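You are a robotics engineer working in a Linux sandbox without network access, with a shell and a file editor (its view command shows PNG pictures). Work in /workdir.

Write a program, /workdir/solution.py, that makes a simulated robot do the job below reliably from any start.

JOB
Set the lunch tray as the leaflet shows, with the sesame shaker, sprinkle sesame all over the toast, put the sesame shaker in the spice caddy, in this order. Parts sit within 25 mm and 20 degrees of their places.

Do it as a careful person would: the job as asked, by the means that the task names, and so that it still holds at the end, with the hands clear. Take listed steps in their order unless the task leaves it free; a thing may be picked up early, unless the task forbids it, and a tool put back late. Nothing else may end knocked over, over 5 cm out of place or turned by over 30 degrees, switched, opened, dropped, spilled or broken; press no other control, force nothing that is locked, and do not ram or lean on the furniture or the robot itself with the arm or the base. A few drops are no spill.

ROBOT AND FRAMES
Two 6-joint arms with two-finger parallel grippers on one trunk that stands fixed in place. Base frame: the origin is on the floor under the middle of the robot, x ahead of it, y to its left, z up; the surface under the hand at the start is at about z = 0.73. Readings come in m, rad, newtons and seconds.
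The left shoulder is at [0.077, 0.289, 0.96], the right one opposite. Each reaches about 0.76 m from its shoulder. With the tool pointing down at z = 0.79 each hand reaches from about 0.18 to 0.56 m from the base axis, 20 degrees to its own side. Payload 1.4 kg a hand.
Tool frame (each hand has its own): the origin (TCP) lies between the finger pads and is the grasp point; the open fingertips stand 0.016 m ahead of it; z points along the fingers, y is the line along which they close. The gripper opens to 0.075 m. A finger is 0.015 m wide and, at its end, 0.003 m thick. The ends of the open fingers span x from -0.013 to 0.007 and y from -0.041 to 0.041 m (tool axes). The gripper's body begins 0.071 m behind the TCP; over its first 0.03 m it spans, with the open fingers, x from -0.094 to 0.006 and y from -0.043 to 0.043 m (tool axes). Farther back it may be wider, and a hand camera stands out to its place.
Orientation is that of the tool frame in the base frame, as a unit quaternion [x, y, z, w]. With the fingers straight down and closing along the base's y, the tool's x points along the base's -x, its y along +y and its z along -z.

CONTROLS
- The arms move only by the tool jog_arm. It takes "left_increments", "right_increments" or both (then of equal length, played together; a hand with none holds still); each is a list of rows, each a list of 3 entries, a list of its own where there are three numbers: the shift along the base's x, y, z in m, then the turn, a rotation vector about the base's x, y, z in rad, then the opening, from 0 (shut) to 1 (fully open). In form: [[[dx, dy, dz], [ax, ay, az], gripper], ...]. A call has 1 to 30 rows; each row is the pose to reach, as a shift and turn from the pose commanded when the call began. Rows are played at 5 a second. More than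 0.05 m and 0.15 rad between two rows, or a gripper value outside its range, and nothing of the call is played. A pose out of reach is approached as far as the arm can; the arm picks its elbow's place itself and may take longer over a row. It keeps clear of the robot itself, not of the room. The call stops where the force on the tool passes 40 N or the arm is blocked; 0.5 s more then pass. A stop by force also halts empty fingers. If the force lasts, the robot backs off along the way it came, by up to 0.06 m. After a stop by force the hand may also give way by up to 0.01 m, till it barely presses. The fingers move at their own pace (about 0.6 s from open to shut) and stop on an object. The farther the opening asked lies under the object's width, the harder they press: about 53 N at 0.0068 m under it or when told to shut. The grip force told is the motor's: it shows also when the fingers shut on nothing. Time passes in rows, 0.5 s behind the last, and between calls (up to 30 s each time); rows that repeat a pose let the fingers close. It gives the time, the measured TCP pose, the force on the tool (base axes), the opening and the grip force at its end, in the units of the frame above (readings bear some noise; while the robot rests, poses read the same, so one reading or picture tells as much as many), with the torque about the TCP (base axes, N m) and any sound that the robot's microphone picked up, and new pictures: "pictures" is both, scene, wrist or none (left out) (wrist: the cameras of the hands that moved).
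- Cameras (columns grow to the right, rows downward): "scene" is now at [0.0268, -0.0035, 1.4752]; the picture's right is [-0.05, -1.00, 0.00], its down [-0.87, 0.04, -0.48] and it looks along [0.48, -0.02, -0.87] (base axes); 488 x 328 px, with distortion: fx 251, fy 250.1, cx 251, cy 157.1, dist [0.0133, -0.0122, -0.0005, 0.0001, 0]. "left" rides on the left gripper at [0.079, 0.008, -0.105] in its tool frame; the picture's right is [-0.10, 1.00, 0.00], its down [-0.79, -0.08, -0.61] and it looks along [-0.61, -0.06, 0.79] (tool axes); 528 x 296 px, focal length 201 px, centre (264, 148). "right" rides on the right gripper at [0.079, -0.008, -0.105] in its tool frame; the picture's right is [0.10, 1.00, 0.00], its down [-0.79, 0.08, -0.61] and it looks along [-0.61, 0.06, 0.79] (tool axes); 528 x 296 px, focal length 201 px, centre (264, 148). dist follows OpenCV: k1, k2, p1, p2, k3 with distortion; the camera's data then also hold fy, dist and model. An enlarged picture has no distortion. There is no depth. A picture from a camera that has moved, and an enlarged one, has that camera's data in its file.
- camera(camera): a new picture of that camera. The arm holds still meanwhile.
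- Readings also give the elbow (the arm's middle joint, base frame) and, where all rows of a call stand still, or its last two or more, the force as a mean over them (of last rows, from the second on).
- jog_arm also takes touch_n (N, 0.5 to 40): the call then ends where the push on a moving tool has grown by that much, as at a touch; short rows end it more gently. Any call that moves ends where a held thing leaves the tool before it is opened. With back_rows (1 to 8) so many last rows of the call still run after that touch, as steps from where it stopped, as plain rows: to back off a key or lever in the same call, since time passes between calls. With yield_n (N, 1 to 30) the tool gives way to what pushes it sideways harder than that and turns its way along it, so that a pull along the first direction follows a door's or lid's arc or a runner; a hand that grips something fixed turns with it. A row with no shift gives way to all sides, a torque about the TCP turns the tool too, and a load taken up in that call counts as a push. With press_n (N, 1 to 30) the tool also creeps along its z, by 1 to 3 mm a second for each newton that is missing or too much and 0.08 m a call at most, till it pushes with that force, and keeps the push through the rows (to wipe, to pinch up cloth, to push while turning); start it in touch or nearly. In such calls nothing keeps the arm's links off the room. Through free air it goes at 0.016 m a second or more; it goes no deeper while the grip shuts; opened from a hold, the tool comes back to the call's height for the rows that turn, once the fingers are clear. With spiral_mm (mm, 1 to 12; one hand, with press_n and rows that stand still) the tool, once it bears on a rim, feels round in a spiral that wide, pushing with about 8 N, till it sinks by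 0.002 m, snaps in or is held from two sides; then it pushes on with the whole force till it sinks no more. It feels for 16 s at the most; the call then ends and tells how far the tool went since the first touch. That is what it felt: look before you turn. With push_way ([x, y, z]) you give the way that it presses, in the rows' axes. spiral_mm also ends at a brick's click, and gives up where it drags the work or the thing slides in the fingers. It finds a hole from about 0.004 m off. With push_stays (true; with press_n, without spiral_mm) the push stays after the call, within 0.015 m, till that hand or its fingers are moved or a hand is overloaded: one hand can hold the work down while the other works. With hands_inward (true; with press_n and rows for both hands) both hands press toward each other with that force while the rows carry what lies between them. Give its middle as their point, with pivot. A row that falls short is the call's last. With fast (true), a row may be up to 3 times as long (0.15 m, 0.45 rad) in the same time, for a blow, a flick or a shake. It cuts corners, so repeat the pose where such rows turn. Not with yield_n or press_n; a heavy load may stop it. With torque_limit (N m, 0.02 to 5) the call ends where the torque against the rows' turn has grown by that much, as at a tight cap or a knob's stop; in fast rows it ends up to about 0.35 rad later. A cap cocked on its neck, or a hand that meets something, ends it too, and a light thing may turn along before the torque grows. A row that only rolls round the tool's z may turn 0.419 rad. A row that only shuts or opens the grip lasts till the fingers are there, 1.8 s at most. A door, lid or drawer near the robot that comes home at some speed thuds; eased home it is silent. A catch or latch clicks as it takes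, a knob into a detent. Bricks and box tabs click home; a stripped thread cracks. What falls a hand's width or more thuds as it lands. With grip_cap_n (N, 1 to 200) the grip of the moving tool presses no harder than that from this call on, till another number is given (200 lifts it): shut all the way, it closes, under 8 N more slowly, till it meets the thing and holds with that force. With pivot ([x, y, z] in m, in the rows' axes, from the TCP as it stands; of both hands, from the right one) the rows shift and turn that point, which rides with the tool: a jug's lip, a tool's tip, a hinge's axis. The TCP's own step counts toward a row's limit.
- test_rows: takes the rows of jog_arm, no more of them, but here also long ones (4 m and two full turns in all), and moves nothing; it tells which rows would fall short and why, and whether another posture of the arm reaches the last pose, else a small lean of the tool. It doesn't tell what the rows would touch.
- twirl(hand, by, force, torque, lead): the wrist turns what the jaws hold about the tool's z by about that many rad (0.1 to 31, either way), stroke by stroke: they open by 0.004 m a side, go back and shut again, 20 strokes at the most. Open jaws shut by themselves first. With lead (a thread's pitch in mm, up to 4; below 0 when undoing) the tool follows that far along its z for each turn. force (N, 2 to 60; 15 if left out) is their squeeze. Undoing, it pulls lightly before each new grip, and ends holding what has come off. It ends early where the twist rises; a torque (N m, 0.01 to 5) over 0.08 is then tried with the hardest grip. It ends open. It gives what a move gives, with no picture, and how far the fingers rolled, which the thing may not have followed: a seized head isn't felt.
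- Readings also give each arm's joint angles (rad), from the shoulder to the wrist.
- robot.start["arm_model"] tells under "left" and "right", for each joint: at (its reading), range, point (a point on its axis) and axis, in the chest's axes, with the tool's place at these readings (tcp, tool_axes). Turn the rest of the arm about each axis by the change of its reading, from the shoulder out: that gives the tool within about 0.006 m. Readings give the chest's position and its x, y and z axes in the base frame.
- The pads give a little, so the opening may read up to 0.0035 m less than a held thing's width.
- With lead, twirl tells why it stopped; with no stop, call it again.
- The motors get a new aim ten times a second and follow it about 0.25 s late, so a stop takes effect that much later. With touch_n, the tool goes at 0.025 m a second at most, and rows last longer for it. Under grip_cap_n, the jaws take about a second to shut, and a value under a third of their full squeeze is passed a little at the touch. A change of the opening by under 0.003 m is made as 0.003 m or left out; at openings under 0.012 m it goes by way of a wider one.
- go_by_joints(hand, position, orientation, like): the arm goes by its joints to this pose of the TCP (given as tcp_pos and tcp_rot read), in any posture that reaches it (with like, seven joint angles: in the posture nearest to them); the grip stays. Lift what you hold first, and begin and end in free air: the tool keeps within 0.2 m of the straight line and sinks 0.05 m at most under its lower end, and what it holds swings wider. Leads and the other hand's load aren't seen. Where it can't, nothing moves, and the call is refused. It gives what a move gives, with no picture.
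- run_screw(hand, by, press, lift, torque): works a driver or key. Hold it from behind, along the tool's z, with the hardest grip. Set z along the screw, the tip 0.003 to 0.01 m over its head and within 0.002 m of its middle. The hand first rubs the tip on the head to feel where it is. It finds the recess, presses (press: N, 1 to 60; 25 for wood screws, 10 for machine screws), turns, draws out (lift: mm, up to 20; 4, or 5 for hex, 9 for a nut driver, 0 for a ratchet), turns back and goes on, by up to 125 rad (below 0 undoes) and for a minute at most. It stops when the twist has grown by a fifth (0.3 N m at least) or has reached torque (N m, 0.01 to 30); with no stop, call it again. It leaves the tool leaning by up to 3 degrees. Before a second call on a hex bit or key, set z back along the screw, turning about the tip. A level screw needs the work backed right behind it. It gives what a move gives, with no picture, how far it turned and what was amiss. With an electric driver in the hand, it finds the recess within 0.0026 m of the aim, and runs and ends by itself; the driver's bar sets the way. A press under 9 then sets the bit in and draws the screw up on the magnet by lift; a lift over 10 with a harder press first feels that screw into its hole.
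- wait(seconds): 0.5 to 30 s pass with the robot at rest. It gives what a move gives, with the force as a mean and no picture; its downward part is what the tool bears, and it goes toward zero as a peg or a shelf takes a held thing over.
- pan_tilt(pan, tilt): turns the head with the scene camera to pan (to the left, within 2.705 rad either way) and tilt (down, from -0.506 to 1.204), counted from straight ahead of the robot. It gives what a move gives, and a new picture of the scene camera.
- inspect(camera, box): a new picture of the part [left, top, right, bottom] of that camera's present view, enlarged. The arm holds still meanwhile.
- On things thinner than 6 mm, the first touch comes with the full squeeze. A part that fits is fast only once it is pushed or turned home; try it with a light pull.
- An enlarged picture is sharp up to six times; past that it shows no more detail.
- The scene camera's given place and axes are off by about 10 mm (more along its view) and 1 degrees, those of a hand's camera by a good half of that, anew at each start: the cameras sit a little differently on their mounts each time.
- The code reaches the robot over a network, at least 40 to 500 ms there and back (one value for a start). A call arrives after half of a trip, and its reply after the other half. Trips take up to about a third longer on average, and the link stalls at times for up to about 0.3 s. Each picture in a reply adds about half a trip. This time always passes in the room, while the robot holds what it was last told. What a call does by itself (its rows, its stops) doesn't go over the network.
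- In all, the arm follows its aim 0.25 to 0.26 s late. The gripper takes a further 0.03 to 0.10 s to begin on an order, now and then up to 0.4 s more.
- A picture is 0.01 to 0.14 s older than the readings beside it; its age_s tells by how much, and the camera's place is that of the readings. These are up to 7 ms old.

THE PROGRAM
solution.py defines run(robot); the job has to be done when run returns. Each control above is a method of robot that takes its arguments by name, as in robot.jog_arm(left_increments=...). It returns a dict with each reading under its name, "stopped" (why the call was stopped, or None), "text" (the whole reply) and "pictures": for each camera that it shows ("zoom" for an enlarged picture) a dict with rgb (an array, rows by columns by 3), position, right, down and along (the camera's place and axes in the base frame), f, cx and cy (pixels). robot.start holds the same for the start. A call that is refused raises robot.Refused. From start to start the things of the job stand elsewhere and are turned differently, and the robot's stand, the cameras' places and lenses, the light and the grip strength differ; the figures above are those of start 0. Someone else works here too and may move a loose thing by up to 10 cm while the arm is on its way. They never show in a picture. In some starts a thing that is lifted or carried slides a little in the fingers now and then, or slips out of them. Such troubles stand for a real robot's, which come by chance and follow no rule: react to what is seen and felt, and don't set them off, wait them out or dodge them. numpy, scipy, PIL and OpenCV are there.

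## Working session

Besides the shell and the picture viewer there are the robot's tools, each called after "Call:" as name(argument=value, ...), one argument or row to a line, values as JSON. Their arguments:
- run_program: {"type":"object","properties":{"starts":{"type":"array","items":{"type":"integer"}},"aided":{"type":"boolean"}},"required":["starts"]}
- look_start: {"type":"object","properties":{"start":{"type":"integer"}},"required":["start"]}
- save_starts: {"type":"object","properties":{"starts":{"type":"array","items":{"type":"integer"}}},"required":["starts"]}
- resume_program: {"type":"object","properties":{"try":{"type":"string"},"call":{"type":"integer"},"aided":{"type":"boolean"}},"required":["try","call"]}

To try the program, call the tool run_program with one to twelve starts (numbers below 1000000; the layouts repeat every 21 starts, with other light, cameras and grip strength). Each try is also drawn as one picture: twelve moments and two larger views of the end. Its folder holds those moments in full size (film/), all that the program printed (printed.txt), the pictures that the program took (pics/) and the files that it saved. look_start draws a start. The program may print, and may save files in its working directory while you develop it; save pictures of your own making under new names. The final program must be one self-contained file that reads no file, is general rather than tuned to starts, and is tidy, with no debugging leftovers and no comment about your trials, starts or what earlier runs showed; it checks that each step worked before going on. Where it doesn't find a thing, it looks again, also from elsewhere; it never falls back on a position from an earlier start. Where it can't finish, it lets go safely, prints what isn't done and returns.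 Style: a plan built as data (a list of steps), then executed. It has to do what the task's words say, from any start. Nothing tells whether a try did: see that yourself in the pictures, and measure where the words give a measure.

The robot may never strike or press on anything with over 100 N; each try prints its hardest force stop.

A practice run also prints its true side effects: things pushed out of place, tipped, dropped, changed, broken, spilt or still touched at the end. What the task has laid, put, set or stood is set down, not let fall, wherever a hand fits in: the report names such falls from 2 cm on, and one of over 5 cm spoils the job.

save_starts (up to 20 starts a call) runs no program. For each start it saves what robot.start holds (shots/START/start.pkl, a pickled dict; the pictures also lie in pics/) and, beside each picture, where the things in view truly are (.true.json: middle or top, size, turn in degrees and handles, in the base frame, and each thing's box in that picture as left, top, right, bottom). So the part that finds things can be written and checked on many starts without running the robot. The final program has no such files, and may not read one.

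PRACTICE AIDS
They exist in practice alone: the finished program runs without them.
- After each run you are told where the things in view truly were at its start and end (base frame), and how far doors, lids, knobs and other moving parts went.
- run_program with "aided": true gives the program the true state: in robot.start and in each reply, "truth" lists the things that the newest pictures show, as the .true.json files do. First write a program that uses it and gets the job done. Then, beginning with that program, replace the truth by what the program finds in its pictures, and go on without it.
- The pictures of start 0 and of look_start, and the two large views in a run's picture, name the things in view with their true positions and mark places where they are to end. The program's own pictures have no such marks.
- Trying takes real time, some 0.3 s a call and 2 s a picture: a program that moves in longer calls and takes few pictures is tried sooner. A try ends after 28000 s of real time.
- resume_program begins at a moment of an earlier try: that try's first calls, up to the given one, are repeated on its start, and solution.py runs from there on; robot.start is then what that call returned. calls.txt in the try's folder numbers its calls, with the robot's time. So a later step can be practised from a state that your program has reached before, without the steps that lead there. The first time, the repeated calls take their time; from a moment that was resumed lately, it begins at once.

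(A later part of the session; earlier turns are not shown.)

```bash
cd /workdir; cat src/f_plan.py
```

```text
# ---------------------------------------------------------------- keeping clear

SAFE_HEIGHT = TABLE + 0.15
PAD_X = -0.001


def finger_points(width):
    levels = [0.016, 0.006, -0.004, -0.017, -0.03, -0.043, -0.056, -0.075]
    x0, x1, thick = (np.interp(np.negative(levels), -FINGER[:, 0], column) for column in FINGER.T[1:])
    return np.array([[x, side * (width / 2 + t), z] for z, a, b, t in zip(levels, x0, x1, thick)
                     for x in np.linspace(a, b, int((b - a) / 0.018) + 2) for side in (-1, 1)])


def hand_balls(arm, q, as_read=False):
    """Centres and radii of balls round the gripper's body, its camera, the wrist and the forearm."""
    tools, joints, axes = chain(arm.hand, q) if as_read else arm.links(q)
    body = grid([-0.078, -0.055, -0.031, -0.008], [-0.028, 0.0, 0.028], [-0.088])
    stalk = [[0.025, 0, -0.112], [0.05, 0, -0.112], [0.087, 0.008 * SIDE[arm.hand], -0.115], [-0.044, 0, -0.125]]
    motor = SIDE[arm.hand] * axes[:, 4]
    links = np.stack([joints[:, 4], joints[:, 4] + 0.04 * motor, joints[:, 4] + 0.07 * motor, joints[:, 3],
                      0.7 * joints[:, 3] + 0.3 * joints[:, 2]], 1)
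    radii = np.r_[[0.023] * len(body), 0.018, 0.018, 0.027, 0.042, 0.046, 0.044, 0.042, 0.056, 0.05]
    return np.concatenate([apply(tools, np.vstack([body, stalk])), links], 1), radii


def thing_points(name):
    """Points round the foot and the top of a thing, in its own frame."""
    if name in HULLS:
        return HULLS[name]
    rings = [oblong(s.half_x, s.half_y, s.corner, z, s.x) for s in SOLIDS[name] for z in (0.0, s.top)]
    return np.unique(np.vstack(rings).round(4), axis=0)


def offsets(points, poses, near):
    """For each solid: which of the points are near it, how far they are beside it, and how far above it."""
    for name, pose in poses.items():
        local = (points - pose[:3, 3]).astype(np.float32) @ pose[:3, :3].astype(np.float32)
        for s in SOLIDS[name]:
            x, y, above = abs(local[:, 0] - s.x) - s.half_x, abs(local[:, 1] - s.y) - s.half_y, local[:, 2] - s.top
            which = np.flatnonzero((x < near) & (y < near) & (above < near))
            x, y = x[which] + s.corner, y[which] + s.corner
            beside = np.hypot(np.maximum(x, 0), np.maximum(y, 0)) + np.minimum(np.maximum(x, y), 0) - s.corner
            yield which, abs(beside + s.wall / 2) - s.wall / 2 if s.wall else beside, above[which]


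def clearance(points, poses, radii=0.0, most=0.03):
    """The least distance between each set of balls (sets x balls x 3) and the table or any thing."""
    flat = points.reshape(-1, 3)
    distance = flat[:, 2] - TABLE
    for which, beside, above in offsets(flat, poses, most + np.max(radii)):
        distance[which] = np.minimum(distance[which], np.maximum(beside, above))
    return np.minimum((distance.reshape(points.shape[:-1]) - radii).min(-1), most)


def rise_needed(points, poses, radii=0.0, margin=0.012, slide=0.0):
    """How far each set of balls has to rise to pass over everything with a margin, and over things after a slide."""
    flat, room = points.reshape(-1, 3), np.broadcast_to(radii, points.shape[:-1]).ravel() + margin
    rise, height = TABLE + room - flat[:, 2], np.maximum(room, slide)
    for which, beside, above in offsets(flat, poses, room.max() + 0.05):
        rise[which] = np.maximum(rise[which], np.where(beside < room[which], height[which] - above, -1.0))
    return rise.reshape(points.shape[:-1]).max(-1)


def thing_rise(name, things, poses, margin=0.012, slide=0.0):
    """How far each pose of a thing has to rise to be clear. It may stand right at the robot, so that gets no margin."""
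    poses = dict(poses, robot=shifted(poses["robot"], [-margin - 0.008, 0.0, 0.0]))
    return rise_needed(apply(things, thing_points(name)), poses, margin=margin, slide=slide)


def body_clearance(arm, q, width):
    """The hand's clearance from the robot's body by the readings, which are what the robot goes by."""
    def distance(points):
        return np.max([points[..., 0] - 0.162, abs(points[..., 1]) - 0.44, points[..., 2] - 0.862], 0)

    centres, radii = hand_balls(arm, q, as_read=True)
    fingers = apply(chain(arm.hand, q)[0], finger_points(width))
    return np.minimum(distance(fingers).min(-1), (distance(centres) - radii).min(-1) + 0.005)


def hand_clearance(arm, q, width, poses, touching=None):
    """The hand's clearance at these joint angles; only its fingers may come to the thing that it is touching."""
    others = {name: pose for name, pose in poses.items() if name != touching}
    points = finger_points(width)
    fingers = apply(arm.tool_at(q), points) + np.outer(0.006 * ramp(points[:, 2], -0.03, 0.0), UP)
    centres, radii = hand_balls(arm, q)
    return np.min([clearance(fingers, others), clearance(centres, poses, radii), body_clearance(arm, q, width)], 0)


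def lift_needed(arm, name, grip, things, poses, margin=0.012, guess=0.04, slide=0.0):
    """How far each pose of a held thing has to rise, at a guess by that much, till it and the hand are clear."""
    centres, radii = hand_balls(arm, arm.joints(shifted(things, guess * UP) @ grip)[0])
    return np.max([thing_rise(name, things, poses, margin, slide),
                   rise_needed(apply(things @ grip, finger_points(HOLDS[name].width)), poses, margin=margin),
                   rise_needed(centres - guess * UP, poses, radii, margin - 0.002)], 0)


# ---------------------------------------------------------------- routes

def way_back(tools):
    """The shift that draws each hand back and raises it by 1."""
    way = UP - 2 * tools[..., :3, 2] * (tools[..., 2:3, 2] < -0.3)
    return way / way[..., 2:]


def raised(arm, q, height=SAFE_HEIGHT, inward=0.0):
    """Joint angles with the hand drawn back till all of it is over that height, as far as the joints allow."""
    tool = arm.tool_at(q)
    centres, radii = hand_balls(arm, q[None])
    rise = max(height - min(tool[2, 3] - 0.02, (centres[0, :, 2] - radii).min()), 0.0)
    out = unit((tool[:3, 3] - shoulder(arm.hand)) * [1, 1, 0])
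    q = arm.joints(shifted(tool, rise * way_back(tool) - inward * out))[0]
    return np.clip(q, JOINT_LOW + [0.1, 0.1, 0.5, 0.1, 0.1, 0.1], JOINT_HIGH - 0.1)


def route(arm, goal, poses, width):
    """Stops that take the empty hand up, across and down to the goal's joint angles without touching anything.

    A hand that starts too near to something only has to get no nearer.
    """
    best = (np.inf, None)
    for extra, pull_first, pull_last in product((0.0, 0.05), (0.0, 0.08, 0.2), (0.0, 0.08, 0.2)):
        first = [raised(arm, arm.q, SAFE_HEIGHT + extra * (k > 0), pull_first * (k > 0)) for k in range(2)]
        last = [raised(arm, goal, SAFE_HEIGHT + extra * (k < 1), pull_last * (k < 1)) for k in range(2)]
        stops = [arm.q, *first, *last, goal]
        room = hand_clearance(arm, joint_line(*stops[1:-1]), width, poses)
        cost = abs(np.diff(stops, axis=0)).max(1).sum() - 200 * room.min() - 50 * room.mean()
        if np.all(room > np.minimum(np.maximum.accumulate(room) - 0.002, 0.004)) and cost < best[0]:
            best = (cost, stops)
        if room.min() >= 0.03:
            break
    if best[1] is None:
        raise Trouble("no clear way for the hand")
    return best[1]


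def vantage(arm, point, views, poses):
    """Joint angles from which the hand's camera looks down on a point, from a side that other views lack."""
    headings, tilts, rolls = grid(np.arange(12) * np.pi / 6, [0.0, 0.25, 0.5, 0.75], np.arange(8) * np.pi / 4).T
    tools = frame(point, about(2, headings) @ about(1, tilts) @ about(2, rolls) @ DOWN) @ frame([-0.008, 0.0, -0.13])
    q, room = arm.joints(tools)
    sights = unit((tools @ arm.mount)[:, :3, 3] - point)
    likeness = np.max([sights @ unit(view.pose[:3, 3] - point) for view in views], 0) + 2 * ramp(sights[:, 2], 0.85, 0.0)
    costs = np.where((room > 2 * SPARE) & (hand_clearance(arm, q, OPENING, poses) >= 0.025), likeness, np.inf)
    if np.isinf(costs.min()):
        raise Trouble("no place to look from")
    return q[np.argmin(costs)]


def carry_route(arm, name, grip, start, goal, poses):
    """Joint angles that carry an upright thing from over start to over goal as low as the things between allow.

    Returns the cost, the joint angles and the heights over start and goal; None where there is no such way.
    """
    t = np.linspace(0, 1, 41)
    chord = goal[:3, 3] - start[:3, 3]
    side = np.cross(UP, chord) / (np.linalg.norm(chord[:2]) + 1e-6)
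    spin = wrap(yaw_of(goal) - yaw_of(start))
    ways = [(0.0, 0.0)] + [(size * sign, size * sign * skew) for size in (0.05, 0.1, 0.17) for sign in (-1, 1)
                           for skew in (0.0, -0.6, 0.6)]
    best = None
    for angle, (bow, skew) in product((spin, spin - 2 * np.pi * np.sign(spin)), ways):
        bulge = bow * np.sin(np.pi * t) + skew * np.sin(2 * np.pi * t)
        things = frame(start[:3, 3] + np.outer(t, chord) + np.outer(bulge, side), about(2, yaw_of(start) + t * angle))
        things[:, 2, 3] = TABLE
        if arm.joints(shifted(things, 0.04 * UP) @ grip)[1].min() < -0.1:
            continue
        rise = lift_needed(arm, name, grip, things, poses, slide=HOLDS[name].slide)
        rise[[0, -1]] = np.maximum(rise[[0, -1]], np.array([start[2, 3], goal[2, 3]]) - TABLE + 0.012)
        length = np.linalg.norm(np.diff(things[:, :3, 3], axis=0), axis=1).sum() + 0.1 * abs(angle)
        rise = np.max(rise - 0.5 * np.maximum(abs(t[:, None] - t) * length - 0.02, 0), 1)
        q, room = arm.joints(shifted(things, np.outer(rise, UP)) @ grip)
        cost = 0.25 * length + 3 * rise.max() + 3 * rise.mean() + max(0.15 - room.min(), 0)
        cost -= 50 * min(body_clearance(arm, q, HOLDS[name].width).min(), 0)
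        if room.min() > SPARE / 2 and abs(np.diff(q, axis=0)).max() < 0.4 and (best is None or cost < best[0]):
            best = (cost, q, TABLE + rise[[0, -1]])
    return best


def swing_lift(arm, name, grip, things, poses, slide, *options):
    """How far the poses of a thing that is being tipped have to rise, even if it slides that far toward its foot."""
    return np.maximum(lift_needed(arm, name, grip, things, poses, *options),
                      thing_rise(name, things @ frame(-slide * UP), poses, 0.004))


def swing_route(arm, name, grip, start, goal, poses, slide):
    """Joint angles that tip a held thing from one posture to another, clear of all else; None if there are none."""
    things = arm.tool_at(np.linspace(start, goal, 25)) @ inverse(grip)
    rise = np.maximum(swing_lift(arm, name, grip, things, poses, slide, 0.016, 0.0), 0)
    rise = np.max(rise - 0.008 * np.maximum(abs(np.arange(25)[:, None] - np.arange(25)) - 1, 0), 1)
    q, room = arm.joints(shifted(things, np.outer(rise, UP)) @ grip)
    tilts = tilt_of(things)
    return joint_line(start, *q, goal) if room.min() > 0 and tilts.max() < tilts[[0, -1]].max() + 0.05 else None


# ---------------------------------------------------------------- grips

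ASKEW = 0.2  # a held thing that is tilted by more has to be righted before it is carried
TILTS = np.radians([0, 12, -12, 24, -24, 33, -33, 41, -41, 47, -47, 52, -52, 56, -56])


def grips_for(name):
    """Tool poses in the thing's frame, and what each costs for not being square to it."""
    hold, grips, costs = HOLDS[name], [], []
    for point, lean, tilt, flip in product(hold.points, hold.leans, TILTS, (0.0, np.pi)):
        square = about(0, lean - hold.flare)
        rotation = square @ about(1, tilt) @ about(2, flip) @ DOWN
        lowest = max(((square.T @ rotation) @ [x, 0, FINGER[0, 0]])[2] for x in FINGER[0, 1:3])
        centre = ((square.T @ rotation) @ [PAD_X, 0, FINGER[0, 0]])[2]
        reach = hold.depth + (centre - lowest) * (hold.depth < 0.005)
        tip = point + reach * (square @ -UP if hold.flare or hold.depth < 0.005 else rotation[:, 2])
        grips.append(frame(tip - rotation @ [PAD_X, 0, FINGER[0, 0]], rotation))
        costs.append(0.5 * tilt ** 2 + 2 * abs(lean) + hold.stray * np.linalg.norm(np.subtract(point, hold.points[0])))
    return np.array(grips), np.array(costs)


def spins_of(name):
    return frame(rotation=about(2, np.arange(HOLDS[name].spins) * 2 * np.pi / HOLDS[name].spins))


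def standoff(name, thing, tools):
    """The tool poses drawn back from a grip till the fingertips are clear over the thing."""
    rise = thing[2, 3] + SOLIDS[name][0].top + 0.035 - tools[..., 2, 3]
    way = np.cross(tools[..., :3, 1], np.cross(UP, tools[..., :3, 1])) if HOLDS[name].width < 0.015 else way_back(tools)
    return shifted(tools, way * (rise / way[..., 2])[..., None])


def release_width(name):
    return min(max(HOLDS[name].width + 0.009, 0.013), HOLDS[name].opening)


def release_pose(name, thing, grips):
    """The tool poses that hold a thing at its place, or as little over it as keeps the fingertips off the floor."""
    lowest = apply(grips, finger_points(release_width(name)))[..., 2].min(-1)
    return shifted(thing @ grips, np.maximum(-lowest, 0)[..., None] * UP)


def grip_costs(arm, name, thing, tools, width, poses, spare=SPARE):
    """What it costs to come down to each tool pose at a thing, by the room to joint limits and to other things."""
    shape, tools = tools.shape[:-2], tools.reshape(-1, 4, 4)
    (q, room), (q_over, room_over) = arm.joints(tools), arm.joints(standoff(name, thing, tools))
    room = np.minimum(room, room_over)
    costs, able = np.full(len(tools), np.inf), np.flatnonzero(room > spare)
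    if len(able):
        poses = dict(poses, **{name: thing})
        free = np.minimum(*[hand_clearance(arm, joints[able], width, poses, name) for joints in (q, q_over)])
        costs[able] = np.where(free > 0.1 * spare - 0.003, 3 * ramp(free, 0.014, 0.0) ** 2 + 2 * ramp(room[able], 0.3, 0.0) ** 2, np.inf)
    return costs.reshape(shape)


def cocked(name, rotation):
    """The turn of a thing about its grip point that shutting fingers give it when they come askew by that much."""
    point = frame(HOLDS[name].points[0])
    return point @ frame(rotation=turn(rotation)) @ inverse(point)


def righted(arm, name, grip, pose, poses, source=None, slide=0.0):
    """An upright pose near that of a held thing, clear of all else, with the way there; None if there is none.

    Where an upright pose is given as a source, the thing can be carried from that one to it.
    """
    start, level = arm.joints(pose @ grip)[0], upright(pose)
    level[2, 3] = TABLE
    shifts = grid(*[np.linspace(-0.16, 0.16, 9)] * 2, [0.0])
    things = (shifted(level, shifts)[:, None] @ frame(rotation=about(2, np.linspace(-2.8, 2.8, 15)))).reshape(-1, 4, 4)
    things = shifted(things, np.outer(swing_lift(arm, name, grip, things, poses, slide), UP))
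    q, room = arm.joints(things @ grip)
    costs = abs(q - start).max(1) + 10 * things[:, 2, 3] + np.where(room > 2 * SPARE, ramp(room, 0.3, 0.0), np.inf)
    if source is not None:
        costs += 0.3 * abs(q - arm.joints(source @ grip)[0]).sum(1)
    for k in ever_sparser(costs):
        way = swing_route(arm, name, grip, start, q[k], poses, slide)
        if way is not None and (source is None or carry_route(arm, name, grip, source, things[k], poses)):
            return things[k], way
    return None


def ever_sparser(costs, count=16):
    """The flat indices of the lowest finite cost and of ever more widely spaced higher ones."""
    ranks = np.arange(count) ** 2
    return np.argsort(costs, None)[ranks[ranks < np.isfinite(costs).sum()]]


class Choice(NamedTuple):
    """How to take a thing: the tool's pose in its frame, and how the thing turns as the fingers shut."""
    cost: float
    arm: Arm
    grip: np.ndarray
    cock: np.ndarray


def choose_grip(arms, name, start, goal, poses, further=None):
    """The cheapest way to both take the thing at start and set it at goal; None if there is none.

    further(arm, grip) is what a grip costs for the work between the two. A goal of None only asks for lifting it.
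    """
    grips, costs = grips_for(name)
    spins, options = spins_of(name), []
    standing = {other: pose for other, pose in poses.items() if other != name}
    others = without(poses, name)
    yaws, end = np.arange(len(spins)) * 2 * np.pi / len(spins), start if goal is None else goal
    turning = 0.15 * abs(wrap(yaw_of(end) - yaw_of(start) + yaws - yaws[:, None]))
    for arm, askew in product(arms, HOLDS[name].askew):
        cock = spins @ cocked(name, askew) @ inverse(spins)
        take = grip_costs(arm, name, start, start @ (cock @ spins)[:, None] @ grips, HOLDS[name].opening, standing)
        leave = 0.0 if goal is None else grip_costs(
            arm, name, goal, release_pose(name, goal, spins[:, None] @ grips), release_width(name), others)
        total = take[:, None] + leave + turning[..., None] + costs + 20 * np.linalg.norm(askew)
        for g in np.flatnonzero(np.isfinite(total).any((0, 1))) if further else []:
            total[..., g] += further(arm, grips[g])
        for i, j, g in zip(*np.unravel_index(ever_sparser(total), total.shape)):
            options.append((Choice(total[i, j, g], arm, spins[i] @ grips[g], cock[i]), end @ spins[j] @ inverse(spins[i])))
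    for choice, end in sorted(options, key=lambda option: option[0].cost):
        lifted = (start @ choice.cock,)
        if tilt_of(start @ choice.cock) > ASKEW:
            lifted = righted(choice.arm, name, choice.grip, start @ choice.cock, others)
        if lifted and goal is None:
            return choice
        way = lifted and carry_route(choice.arm, name, choice.grip, upright(lifted[0]), end, others)
        if way:
            return choice._replace(cost=choice.cost + way[0])
    return None


def free_spots(name, poses, top):
    """Points of the table and the tray where a thing can stand well clear of all else."""
    spots = grid(np.arange(0.24, 0.62, 0.02), np.arange(-0.56, 0.50, 0.02), [TABLE])
    spots[:, 2] = [floor_under(spot, poses) for spot in spots]
    radius = np.linalg.norm(thing_points(name)[:, :2], axis=1).max() + 0.016
    foot = lathe(*[(r, 0.003) for r in np.linspace(0, radius, 8)])[::3]
    inland = on_table(top, spots[:, None] + circle(radius + 0.002, 0.0, 12)).all(1)
    return spots[inland & (clearance(spots[:, None] + foot, without(poses, name)) > 0.002)]


def floor_under(point, poses):
    """The height of what a thing with its middle at that point stands on."""
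    for name in ("caddy", "tray"):
        floor = SOLIDS[name][0]
        if name in poses and np.all(abs(apply(inverse(poses[name]), point)[:2]) < floor[:2]):
            return TABLE + floor.top
    return TABLE


def spread_out(spots, count, spacing=0.05):
    """The first spots of a list that keep some distance from each other."""
    chosen = []
    for spot in spots:
        if len(chosen) < count and all(np.linalg.norm(spot - other) > spacing for other in chosen):
            chosen.append(spot)
    return chosen


def choose_relay(arms, name, goal, poses, top, further=None):
    """A free pose that one grip can bring the thing to, and another from there to its goal; None if there is none."""
    start, options = poses[name], []
    spots, near = free_spots(name, poses, top), (start if goal is None else goal)[:2, 3]
    spots = spots[np.argsort(np.linalg.norm(spots[:, :2] - (near + [0.36, -0.1]) / 2, axis=1))]
    turns = np.arange(8) * np.pi / 4 if goal is None else [0.0, 0.5, -0.5] if SHAPES[name].period else [0.0]
    for spot, turned in product(spread_out(spots, 40), turns):
        pose = frame(spot, about(2, yaw_of(start) + turned))
        second = choose_grip(arms, name, pose, goal, dict(without(poses, name), **{name: pose}), further)
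        first = second and choose_grip(arms, name, start, pose, poses)
        if first:
            options.append((first.cost + second.cost, pose))
        if len(options) == 5:
            break
    return min(options, key=itemgetter(0))[1] if options else None


def in_the_way(arms, name, goal, poses):
    """What can be lifted and leaves no room to take the named thing, or to set it at its goal; None if nothing does."""
    start = poses[name]
    goal = goal if choose_grip(arms, name, start, None, poses) else None
    near = (start if goal is None else goal)[:2, 3]
    others = set(without(poses, name)) & {"bowl", "salad", "milk", "mandarin", "jelly", "spoon"}
    for other in sorted(others, key=lambda other: np.linalg.norm(poses[other][:2, 3] - near))[:3]:
        frees = choose_grip(arms, name, start, goal, without(poses, other))
        if frees and choose_grip(arms, other, poses[other], None, poses):
            return other
    return None


def sight_cost(arm, grip):
    """What a grip on the straw costs for the view that the hand's camera has of its tip."""
    camera = grip @ arm.mount
    tip = inverse(camera)[:3, 3]
    slant = np.linalg.norm(camera[:2, 3]) / camera[2, 3]
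    return slant ** 2 if 0 < slant < 2.2 and -0.68 < tip[1] / tip[2] < -0.2 else np.inf


# ---------------------------------------------------------------- tipping the shaker

# Seeds pour out from a tip of about 125 degrees on. Short of that, each shake brings out a pinch of them.
DRY_TIP, FIRST_TIP, AMPLE_TIP, MOST_TIP = np.radians([102, 117, 127, 136])
MOUTH = np.array([0.0, 0.0, 0.086])
SHAKE = frame([0.0, 0.0, 0.06])
LEAD = np.array([0.02, 0.0, 0.0])
TOAST_SPOTS = np.array([(0.035 * x, 0.032 * y, 0.02) for x, y in (
    (1, 1), (-1, 1), (-1, -1), (1, -1), (0, 1), (0, -1), (1, 0), (-1, 0), (0, 0))])


def tipped(toast, spots, tips, heading, spin):
    """The shaker's poses that strew seeds on each of the toast's spots, tipped by each of the tips.

    It tips toward heading and is turned by spin about its own axis; for columns of these there are rows of poses.
    """
    rotations = about(2, heading) @ about(1, tips) @ about(2, spin)
    mouths = apply(toast, spots) - about(2, heading) @ LEAD
    return frame(mouths - rotations @ MOUTH, rotations)


def cleared(arm, grip, shakers, poses):
    """The shaker's poses raised till it and the hand are clear of everything, at both ends of a shake."""
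    flat, others = shakers.reshape(-1, 4, 4), without(poses, "shaker")
    rise = np.maximum(*[lift_needed(arm, "shaker", grip, flat @ stroke, others, margin, 0.08)
                        for stroke, margin in ((frame(), 0.018), (SHAKE, 0.01))])
    return shifted(flat, np.outer(rise, UP)).reshape(shakers.shape)


def choose_pour(arm, grip, poses, tip=AMPLE_TIP):
    """The cheapest way to tip the shaker that far over the toast: its cost, and its heading and spin."""
    ways = np.array(list(product(np.arange(36) * np.pi / 18, repeat=2)))
    spots = np.tile(TOAST_SPOTS[:4], (2, 1))
    shakers = tipped(poses["toast"], spots, np.repeat([tip, DRY_TIP], 4), ways[:, :1], ways[:, 1:])
    q, room = arm.joints(shifted(shakers, 0.08 * UP) @ grip)
    able = (room.min(1) > 0) & (np.ptp(q, axis=1).max(1) < 1.3)
    if not able.any():
        return np.inf, None
    shakers = cleared(arm, grip, shakers[able], poses)
    room = arm.joints(np.hstack([shakers, shakers[:, :4] @ SHAKE]) @ grip)[1].min(1)
    fall = apply(shakers[:, :4], [MOUTH])[..., 0, 2] - apply(poses["toast"], spots[:4])[:, 2]
    costs = np.where((room > SPARE) & (fall.max(1) < 0.13), 40 * fall.mean(1) + 2 * ramp(room, 0.3, 0.0) ** 2, np.inf)
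    return costs.min(), ways[able][np.argmin(costs)]


def farthest_pour(arm, poses, wish):
    """The way to tip the held shaker as nearly as far as wished, and how far that is."""
    for tip in np.arange(min(wish, MOST_TIP), DRY_TIP, -np.radians(1)):
        cost, way = choose_pour(arm, arm.grip, poses, tip)
        if np.isfinite(cost):
            return way, tip
    return None, 0.0
```

```bash
cd /workdir; cat src/h_job.py
```

```text
# ---------------------------------------------------------------- handling things

def grasp(world, name, choice):
    """Comes down on a thing, looking on the way, and grips it."""
    arm, opening = choice.arm, HOLDS[name].opening

    def tool():
        return world.poses[name] @ choice.cock @ choice.grip

    def over():
        return standoff(name, world.poses[name], tool())

    stops = route(arm, arm.joints(over())[0], world.poses, opening)
    arm.opening = opening
    arm.follow(joint_line(*stops[:-1]))
    world.look(arm, name)
    arm.reach(over(), 0.03, 0.003)
    world.look(arm, name)
    arm.reach(over(), within=0.002)
    world.taken.add(name)
    arm.reach(tool())
    close_on(arm, name)


def take(world, name, choice):
    """Grips a thing, lifts it clear and brings it upright."""
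    grasp(world, name, choice)
    arm, start, others = choice.arm, world.poses[name] @ choice.cock, without(world.poses, name)
    arm.held, arm.grip = name, inverse(start) @ arm.tool
    rise = thing_rise(name, start[None], others)[0]
    hover(world, arm, lambda: shifted(start, max(rise, 0.012) * UP))
    if tilt_of(start) > ASKEW:
        level = righted(arm, name, arm.grip, world.poses[name], others)
        if level:
            arm.follow(level[1], 0.02)
            hover(world, arm, lambda: level[0])


def close_on(arm, name):
    """Grips a thing. The fingers land up to a millimetre off their aim, so a frail one is felt for, ever narrower."""
    hold = HOLDS[name]
    for opening in hold.width + np.linspace(0.0006, -0.0004, 40) if hold.frail else [0.0]:
        if hold.frail:
            arm.fingers(opening + 0.0035)
        arm.fingers(opening, hold.force)
        if arm.feels(name, 0.6) and not (hold.frail and arm.width > hold.width - 0.00025):
            return
        if arm.width < hold.width - 0.0009 and arm.squeeze < 0.2:
            break
    arm.fingers(hold.opening)
    raise Trouble(f"the fingers didn't close on the {name}")


def hover(world, arm, goal, anchor=None):
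    """Brings the held thing to a pose nearby, and corrects that till the camera sees it there and level."""
    points = thing_points(arm.held)
    for _ in range(4):
        arm.reach(goal() @ arm.grip, 0.008, 0.002)
        world.look(arm, anchor)
        if abs(apply(world.poses[arm.held], points) - apply(goal(), points)).max() < 0.004:
            return


def carry(world, arm, goal, tries=None):
    """Brings the held thing over a goal; returns the turn about its axis that suits there, or None if none does."""
    name, start = arm.held, upright(arm.tool @ inverse(arm.grip))
    others, spins = without(world.poses, name), spins_of(name)
    costs = grip_costs(arm, name, goal, release_pose(name, goal, spins @ arm.grip), release_width(name), others, 0.0)
    costs += [0.15 * abs(wrap(yaw_of(goal @ spin) - yaw_of(start))) for spin in spins]
    for k in np.argsort(costs)[:np.isfinite(costs).sum()][:tries]:
        if travel(world, arm, goal @ spins[k]):
            return spins[k]
    return None


def travel(world, arm, goal):
    """Carries the held thing upright to just over a pose, if there is a way."""
    start = upright(arm.tool @ inverse(arm.grip))
    start[2, 3] = min(start[2, 3] - 0.012, TABLE + 0.03)
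    way = carry_route(arm, arm.held, arm.grip, start, goal, without(world.poses, arm.held))
    if way:
        arm.follow(joint_line(arm.q, way[1][0]), 0.01)
        arm.follow(way[1], HOLDS[arm.held].speed)
        world.put(arm.held, arm.tool @ inverse(arm.grip))
    return bool(way)


def set_down(world, arm, goal, anchor=None):
    """Lowers the held thing from over its goal, looking on the way, and lets it go."""
    name = arm.held
    world.look(arm, anchor)
    height = world.poses[name][2, 3] - goal()[2, 3]
    for stop in (height, 0.02) if height > 0.04 else (height,):
        hover(world, arm, lambda: shifted(goal(), max(stop, 0.012) * UP), anchor)
    tool = release_pose(name, goal(), arm.grip)
    arm.reach(shifted(tool, 0.004 * UP), 0.008)
    arm.follow(joint_line(arm.q, arm.joints(shifted(tool, -0.0015 * UP))[0]), 0.004)
    let_go(world, arm, name, goal())


def let_go(world, arm, name, pose):
    arm.held = None
    arm.fingers(max(arm.width + 0.011, release_width(name)))
    world.put(name, pose)
    arm.follow(joint_line(arm.q, arm.joints(standoff(name, pose, arm.tool))[0]), 0.012)


def hold_aside(world, arm):
    """Brings the held thing over a free spot on the arm's own side; returns its pose there, or None if it can't."""
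    spots = free_spots(arm.held, world.poses, world.top)
    spots = spots[np.argsort(np.linalg.norm(spots[:, :2] - [0.3, 0.45 * SIDE[arm.hand]], axis=1))]
    for spot, turned in product(spread_out(spots, 40), (0.0, -0.6, 0.6)):
        pose = frame(spot, about(2, yaw_of(arm.tool @ inverse(arm.grip)) + turned))
        spin = carry(world, arm, pose, tries=4)
        if spin is not None:
            return pose @ spin
    return None


def set_aside(world, arm):
    """Sets the held thing down on a free spot; by touch if it hangs loosely or there is no way to such a spot."""
    pose = hold_aside(world, arm)
    if pose is not None and arm.feels(arm.held):
        set_down(world, arm, lambda: pose)
    else:
        lower_by_touch(world, arm)


def lower_by_touch(world, arm):
    """Lowers the held thing as it hangs till it bears on something, and lets it go; it has to be found anew."""
    name, others = arm.held, without(world.poses, arm.held)
    depth = 0.05 * (not arm.feels(name)) - thing_rise(name, (arm.tool @ inverse(arm.grip))[None], others, 0.0)[0]
    q = arm.joints(shifted(arm.tool, -np.outer(np.linspace(0, max(depth, 0), 25), UP)))[0]
    arm.play([arm.q, *q[np.logical_and.accumulate(hand_clearance(arm, q, arm.width, others) > 0.002)]], touch_n=10)
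    let_go(world, arm, name, arm.tool @ inverse(arm.grip))
    world.forget(name)


def fetch(world, name, goal, further=None):
    """The arm that holds a thing with a grip that suits its goal."""
    for _ in range(6):
        for arm in world.arms:
            if arm.held == name:
                return arm
        world.require(name)
        choice = choose_grip(world.arms, name, world.poses[name], goal(), world.poses, further)
        if choice is None:
            make_way(world, name, goal(), further)
        else:
            take(world, name, choice)
    raise Trouble(f"no grip for the {name}")


def make_way(world, name, goal, further):
    """Moves a thing to where a grip suits its goal, or else moves what leaves no room for the hand."""
    relay = choose_relay(world.arms, name, goal, world.poses, world.top, further) if name != "straw" else None
    if relay is not None:
        arm = fetch(world, name, lambda: relay)
        spin = carry(world, arm, relay)
        if spin is None:
            raise Trouble(f"no way to carry the {name}")
        set_down(world, arm, lambda: relay @ spin)
    else:
        other = in_the_way(world.arms, name, goal, world.poses)
        if other is None:
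            world.close_views(world.poses[name][:3, 3], [world.lens])  # the arm learns better how far it reaches there
            raise Trouble(f"no grip for the {name}")
        set_aside(world, fetch(world, other, lambda: None))
    world.survey()


def stand_up(world, name):
    """Takes a thing that lies, with the hand slanted over its top end, and turns it upright; returns the arm."""
    lying = FALLS[name].lying

    def slant(arm, grip):
        grip = inverse(lying) @ grip
        if name == "straw":
            return sight_cost(arm, grip)
        return 0.0 if apply(grip, BODY_CORNERS)[:, 2].min() > 0.006 and (grip @ arm.mount)[2, 3] > 0.036 else np.inf

    arm = fetch(world, fallen(name), lambda: None, slant)
    grip = max(inverse(lying) @ spins_of(fallen(name)) @ arm.grip, key=tilt_of)
    level = righted(arm, name, grip, arm.tool @ inverse(grip), without(world.poses, fallen(name)))
    if level is None:
        raise Trouble(f"no way to turn the {name} upright")
    world.forget(fallen(name))
    arm.held, arm.grip = name, grip
    arm.follow(level[1], 0.02)
    hover(world, arm, lambda: level[0])
    world.missing.discard(name)
    return arm


def bring(world, step, further=None):
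    """Holds a step's thing over its place; returns the arm and that place's pose as a function."""
    def goal():
        return world.poses[step.anchor] @ frame(step.place)

    for _ in range(2):
        arm = fetch(world, step.thing, goal, further)
        spin = carry(world, arm, goal())
        if spin is not None:
            return arm, lambda: goal() @ spin
        if step.thing != "straw":
            set_aside(world, arm)
            world.survey()
    raise Trouble(f"no way to carry the {step.thing}")


def set_thing(world, step):
    arm, goal = bring(world, step)
    set_down(world, arm, goal, step.anchor)


def stands(world, step):
    """Whether the latest pictures show a thing at its place."""
    if {step.thing, step.anchor} - (set(world.poses) - world.missing - set(world.held())):
        return False
    off = inverse(world.poses[step.anchor] @ frame(step.place)) @ world.poses[step.thing]
    period = SHAPES[step.thing].period
    return np.linalg.norm(off[:2, 3]) < 0.017 and (not period or abs(wrap(yaw_of(off), period)) < np.radians(13))


# ---------------------------------------------------------------- room at the tray's near edge

NEAREST_PLACE = 0.225


def lack_of_room(world, step):
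    """How much farther from the robot a place on the tray has to lie for a hand to fit in there."""
    return NEAREST_PLACE - apply(inverse(world.poses["robot"]) @ world.poses["tray"], step.place)[0]


def has_room(world, step):
    return "tray" in world.poses and lack_of_room(world, step) < 0.02


def slide_tray(world, step):
    """Pinches the tray's rim and drags it a little away from the robot."""
    tray, shift = world.poses["tray"], np.array([min(lack_of_room(world, step), 0.04), 0.0, 0.0])
    grips, costs = grips_for("tray")
    choices = [Choice(cost, arm, spin @ grip, frame()) for arm, spin in product(world.arms, spins_of("tray"))
               for grip, cost in zip(grips, costs + grip_costs(
                   arm, "tray", tray, tray @ spin @ grips, HOLDS["tray"].opening, without(world.poses, "tray")))]
    choice = min(choices, key=itemgetter(0))
    if not np.isfinite(choice.cost):
        raise Trouble("no grip for the tray")
    grasp(world, "tray", choice)
    try:
        choice.arm.reach(shifted(choice.arm.tool, shift), 0.005, 0.006)
    finally:
        let_go(world, choice.arm, "tray", shifted(world.poses["tray"], shift))


# ---------------------------------------------------------------- the straw

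PECK_DEPTH, PECK_GAIN, PECK_RISE, TEST_DEPTH = 0.004, 0.0006, 0.012, 0.012


def straw_end(world, arm):
    """Where an enlarged picture shows the straw to end on the milk's top, from the hole: toward the camera, across.

    Also returns those two directions, and the line of sight scaled to sink by 1.
    """
    view = world.hand_view(arm, arm.box_round(apply(world.poses["milk"], [0, 0, MILK_TOP]), 130))
    spreads = {"milk": looseness(0.003, 0.003, 0.003, 0.02)}
    poses, seen, _ = fit(view, {"milk": world.poses["milk"]}, spreads, reaches=(24, 16, 10, 6, 4, 3))
    hole = apply(poses["milk"], [0, 0, MILK_TOP])
    sight = hole - view.pose[:3, 3]
    toward = unit(-sight * [1, 1, 0])
    axes = np.array([toward, np.cross(UP, toward)])
    straw = cv2.morphologyEx(np.uint8(view.layer("rosy") > 0.5), cv2.MORPH_OPEN, np.ones((5, 5)))
    points = (view.on_level(np.argwhere(straw)[:, ::-1], hole[2]) - hole) @ axes.T
    points = points[np.linalg.norm(points, axis=1) < 0.024]
    if seen["milk"][0] < 0.3 or not len(points):
        raise Trouble("the straw and its hole aren't both seen")
    farthest = points[:, 0].max()
    return np.array([farthest, points[points[:, 0] > farthest - 0.004, 1].mean()]), axes, sight / -sight[2]


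def enter_hole(world, arm):
    """Pecks at the milk's top, aiming anew from where the tip came down, till the straw is in the hole.

    A tip that only seems to be in slides up in the fingers when it is pushed, and then leaves the hole with the
    hand's first step back. Returns how far the straw has slid in such tests.
    """
    tip = (arm.tool @ inverse(arm.grip))[:3, 3]
    end, axes, sight = straw_end(world, arm)
    shift = ([STRAW_RADIUS, 0] - end) @ axes + sight * (tip[2] - world.poses["milk"][2, 3] - MILK_TOP) - PECK_DEPTH * UP
    slid = 0.0
    while slid < 0.045:
        arm.creep(tip, (shift[2] + PECK_RISE) * UP, shift + PECK_RISE * UP, shift)
        end, axes, _ = straw_end(world, arm)
        shift, slid = 0.7 * ([STRAW_RADIUS, 0] - end) @ axes - PECK_GAIN * UP, slid + PECK_GAIN
        if np.all(abs(end - [0.0031, 0]) < [0.001, 0.0013]):
            back = 0.008 * UP + 0.005 * np.sign(end[1]) * axes[1]
            arm.creep(tip, -TEST_DEPTH * UP)
            arm.creep(tip, back[2] * UP, back)
            if np.all(abs(straw_end(world, arm)[0] - [0.0025, 0]) < 0.0022):
                return slid
            shift, slid = shift - back, slid + TEST_DEPTH
    raise Trouble("the straw doesn't find the hole")


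def stick_in(world, step):
    """Brings the straw over its hole and into it, and slides it to the bottom."""
    arm, goal = bring(world, step, sight_cost)
    if world.look(arm, step.anchor)["straw"][0] < 0.3 and arm.squeeze < 0.4:
        arm.held = None
        raise Slip("straw")
    hover(world, arm, lambda: shifted(goal(), (MILK_TOP - SEAT + 0.012) * UP), step.anchor)
    slid = enter_hole(world, arm)
    tool = goal() @ arm.grip
    room = apply(tool, finger_points(arm.width))[:, 2].min() - (world.poses["milk"][2, 3] + MILK_TOP + 0.008)
    arm.follow(joint_line(arm.q, arm.joints(shifted(tool, -min(slid, room) * UP))[0]), 0.006)
    let_go(world, arm, "straw", goal())


# ---------------------------------------------------------------- the sesame

ENOUGH_SEEDS, MOST_DOSES = 16, 14
PINCH = 24  # what a shake is to add to the counts
TIP_PER_SEED = np.radians(1 / 35)  # the emptier the shaker is, the farther it has to be tipped


def sits_firmly(world, arm, grip, anchor=None):
    """Whether a new look shows the shaker in the fingers as it sat before."""
    share, _ = world.look(arm, anchor)["shaker"]
    moved = np.linalg.norm(gap(grip, arm.grip) * [1, 1, 1, 0.04, 0.04, 0.0])
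    return share > 0.2 and moved < 0.005 and arm.feels("shaker", give=0.004)


def dose(world, arm, way, spots, tips):
    """Tips the shaker over the toast, shakes it once over each spot at that spot's tip, and sets it upright again."""
    grip = arm.grip
    shakers = tipped(world.poses["toast"], TOAST_SPOTS[[spots[0], *spots]], [DRY_TIP, *tips], *way)
    shakers = cleared(arm, grip, shakers, world.poses)
    level = righted(arm, "shaker", grip, shakers[0], without(world.poses, "shaker"), upright(world.poses["shaker"]),
                    HOLDS["shaker"].slide)
    if not (level and travel(world, arm, shifted(level[0], -0.012 * UP))):
        raise Trouble("no way to carry the shaker to the toast")
    if not sits_firmly(world, arm, grip, "plate"):
        return
    world.doses += 1
    righting = level[1]
    try:
        arm.follow(joint_line(arm.q, *righting[::-1]), 0.03)
        for shaker in shakers[1:]:
            forth, back = arm.joints(np.array([shaker @ SHAKE, shaker]) @ arm.grip)[0]
            arm.follow(joint_line(arm.q, back), 0.015)
            arm.play([forth, back], fast=True)
    finally:
        if arm.held:
            arm.follow(joint_line(arm.q, *righting[np.argmin(abs(righting - arm.q).sum(1)):]), 0.03)
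    world.look(arm)


def count_seeds(world, arm):
    """Holds the shaker out of the way and counts the seeds round each of the toast's spots."""
    if hold_aside(world, arm) is None:
        raise Trouble("the shaker can't be held clear of the toast")
    return world.seed_counts()


def sprinkle(world, step):
    """Doses the toast's barest spots till none is bare, or till the shaker has slid and needs a new grip."""
    def stowed():
        return world.poses["shaker"] if "caddy" in world.missing else world.poses["caddy"] @ frame(CADDY_FLOOR * UP)

    if world.doses >= MOST_DOSES:
        raise Trouble("the shaker gives too little sesame")
    arm = fetch(world, "shaker", stowed, lambda arm, grip: choose_pour(arm, grip, world.poses)[0])
    grip, counts, tip = arm.grip, count_seeds(world, arm), FIRST_TIP
    while counts.min() < ENOUGH_SEEDS and world.doses < MOST_DOSES and sits_firmly(world, arm, grip):
        spots = np.argsort(np.maximum(counts, 2), kind="stable")[:min(np.sum(counts < ENOUGH_SEEDS), 6)]
        tips = tip + (max(counts.sum(), 0) + PINCH * np.arange(len(spots))) * TIP_PER_SEED
        way, most = farthest_pour(arm, world.poses, tips[-1])
        if most < tips[0] - np.radians(2):
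            break
        dose(world, arm, way, spots, np.minimum(tips, most))
        before, counts = counts, count_seeds(world, arm)
        tip += np.radians(np.interp(np.sum(counts - before) / len(spots), [0, PINCH, 3 * PINCH], [4, 0, -4]))
    world.sprinkled = counts.min() >= ENOUGH_SEEDS * 0.6
    if not world.sprinkled:
        set_aside(world, arm)


def is_sprinkled(world, step):
    return world.sprinkled


# ---------------------------------------------------------------- the job

class Step(NamedTuple):
    """What is done with a thing, how the result is checked, and its place in the frame of an anchor."""
    act: Callable
    is_done: Callable
    thing: str
    anchor: str
    place: tuple = (0.0, 0.0, 0.0)


# The tray's x points to the leaflet's right, its y to the leaflet's top.
LEAFLET = [
    Step(set_thing, stands, "plate", "tray", (-0.072, -0.031, TRAY_FLOOR)),
    Step(set_thing, stands, "bowl", "tray", (0.106, -0.025, TRAY_FLOOR)),
    Step(set_thing, stands, "salad", "tray", (0.025, 0.082, TRAY_FLOOR)),
    Step(set_thing, stands, "milk", "tray", (0.135, 0.089, TRAY_FLOOR)),
    Step(stick_in, stands, "straw", "milk", (0.0, 0.0, SEAT)),
    Step(set_thing, stands, "mandarin", "tray", (-0.134, 0.097, TRAY_FLOOR)),
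    Step(set_thing, stands, "jelly", "tray", (-0.062, 0.099, TRAY_FLOOR)),
    Step(slide_tray, has_room, "tray", "robot", (0.086, -0.107, TRAY_FLOOR)),
    Step(set_thing, stands, "spoon", "tray", (0.086, -0.107, TRAY_FLOOR)),
]
# The leaflet is gone through twice: what had no room in its turn may have some once the rest is laid.
PLAN = 2 * LEAFLET + [
    Step(sprinkle, is_sprinkled, "shaker", "toast"),
    Step(set_thing, stands, "shaker", "caddy", (0.0, 0.0, CADDY_FLOOR)),
]
TRIES = 8
REGRIP_AT = (5, 2)  # with so many tries left, a thing that is still in the hand is taken anew


def work(world, step):
    """Does a step, after putting down what it doesn't need and setting its thing up if that has toppled."""
    for arm in world.arms:
        if arm.held not in (None, step.thing):
            set_aside(world, arm)
            world.survey()
    if fallen(step.thing) in world.poses:
        arm = stand_up(world, step.thing)
        if step.thing != "straw":
            set_aside(world, arm)
            world.survey()
    world.require(step.anchor)
    if not world.held():
        world.require(step.thing)
    if not step.is_done(world, step):
        step.act(world, step)


def recover(world, arm, regrip):
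    """Clears the view after a failed try; what the hand holds is kept, unless a new grip is called for."""
    if regrip or not arm.feels(arm.held) or hold_aside(world, arm) is None:
        set_aside(world, arm)


def attempt(action, world, *arguments):
    """Runs an action and tells whether it went through."""
    try:
        action(world, *arguments)
    except Exception as trouble:
        print(f"{type(trouble).__name__}: {trouble}")
        if isinstance(trouble, Slip):
            world.forget(*trouble.args)
        return False
    return True


def run(robot):
    """Does the first step whose result isn't seen, and looks again, till all are done or out of tries."""
    world, tries = World(robot), [TRIES] * len(PLAN)
    while True:
        attempt(World.survey, world)
        left = [k for k, step in enumerate(PLAN) if not step.is_done(world, step)]
        k = next((k for k in left if tries[k]), None)
        if k is None:
            break
        tries[k] -= 1
        if not attempt(work, world, PLAN[k]):
            for arm in world.arms:
                if arm.held:
                    attempt(recover, world, arm, tries[k] in REGRIP_AT)
            if not world.held():
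                world.missing.add(PLAN[k].thing)
    for arm in world.arms:
        if not arm.held or attempt(set_aside, world, arm):
            attempt(World.park, world, arm)
    for step in dict.fromkeys(PLAN[k] for k in left):
        print(f"Not done: {step.act.__name__} {step.thing}, {step.anchor}")
```

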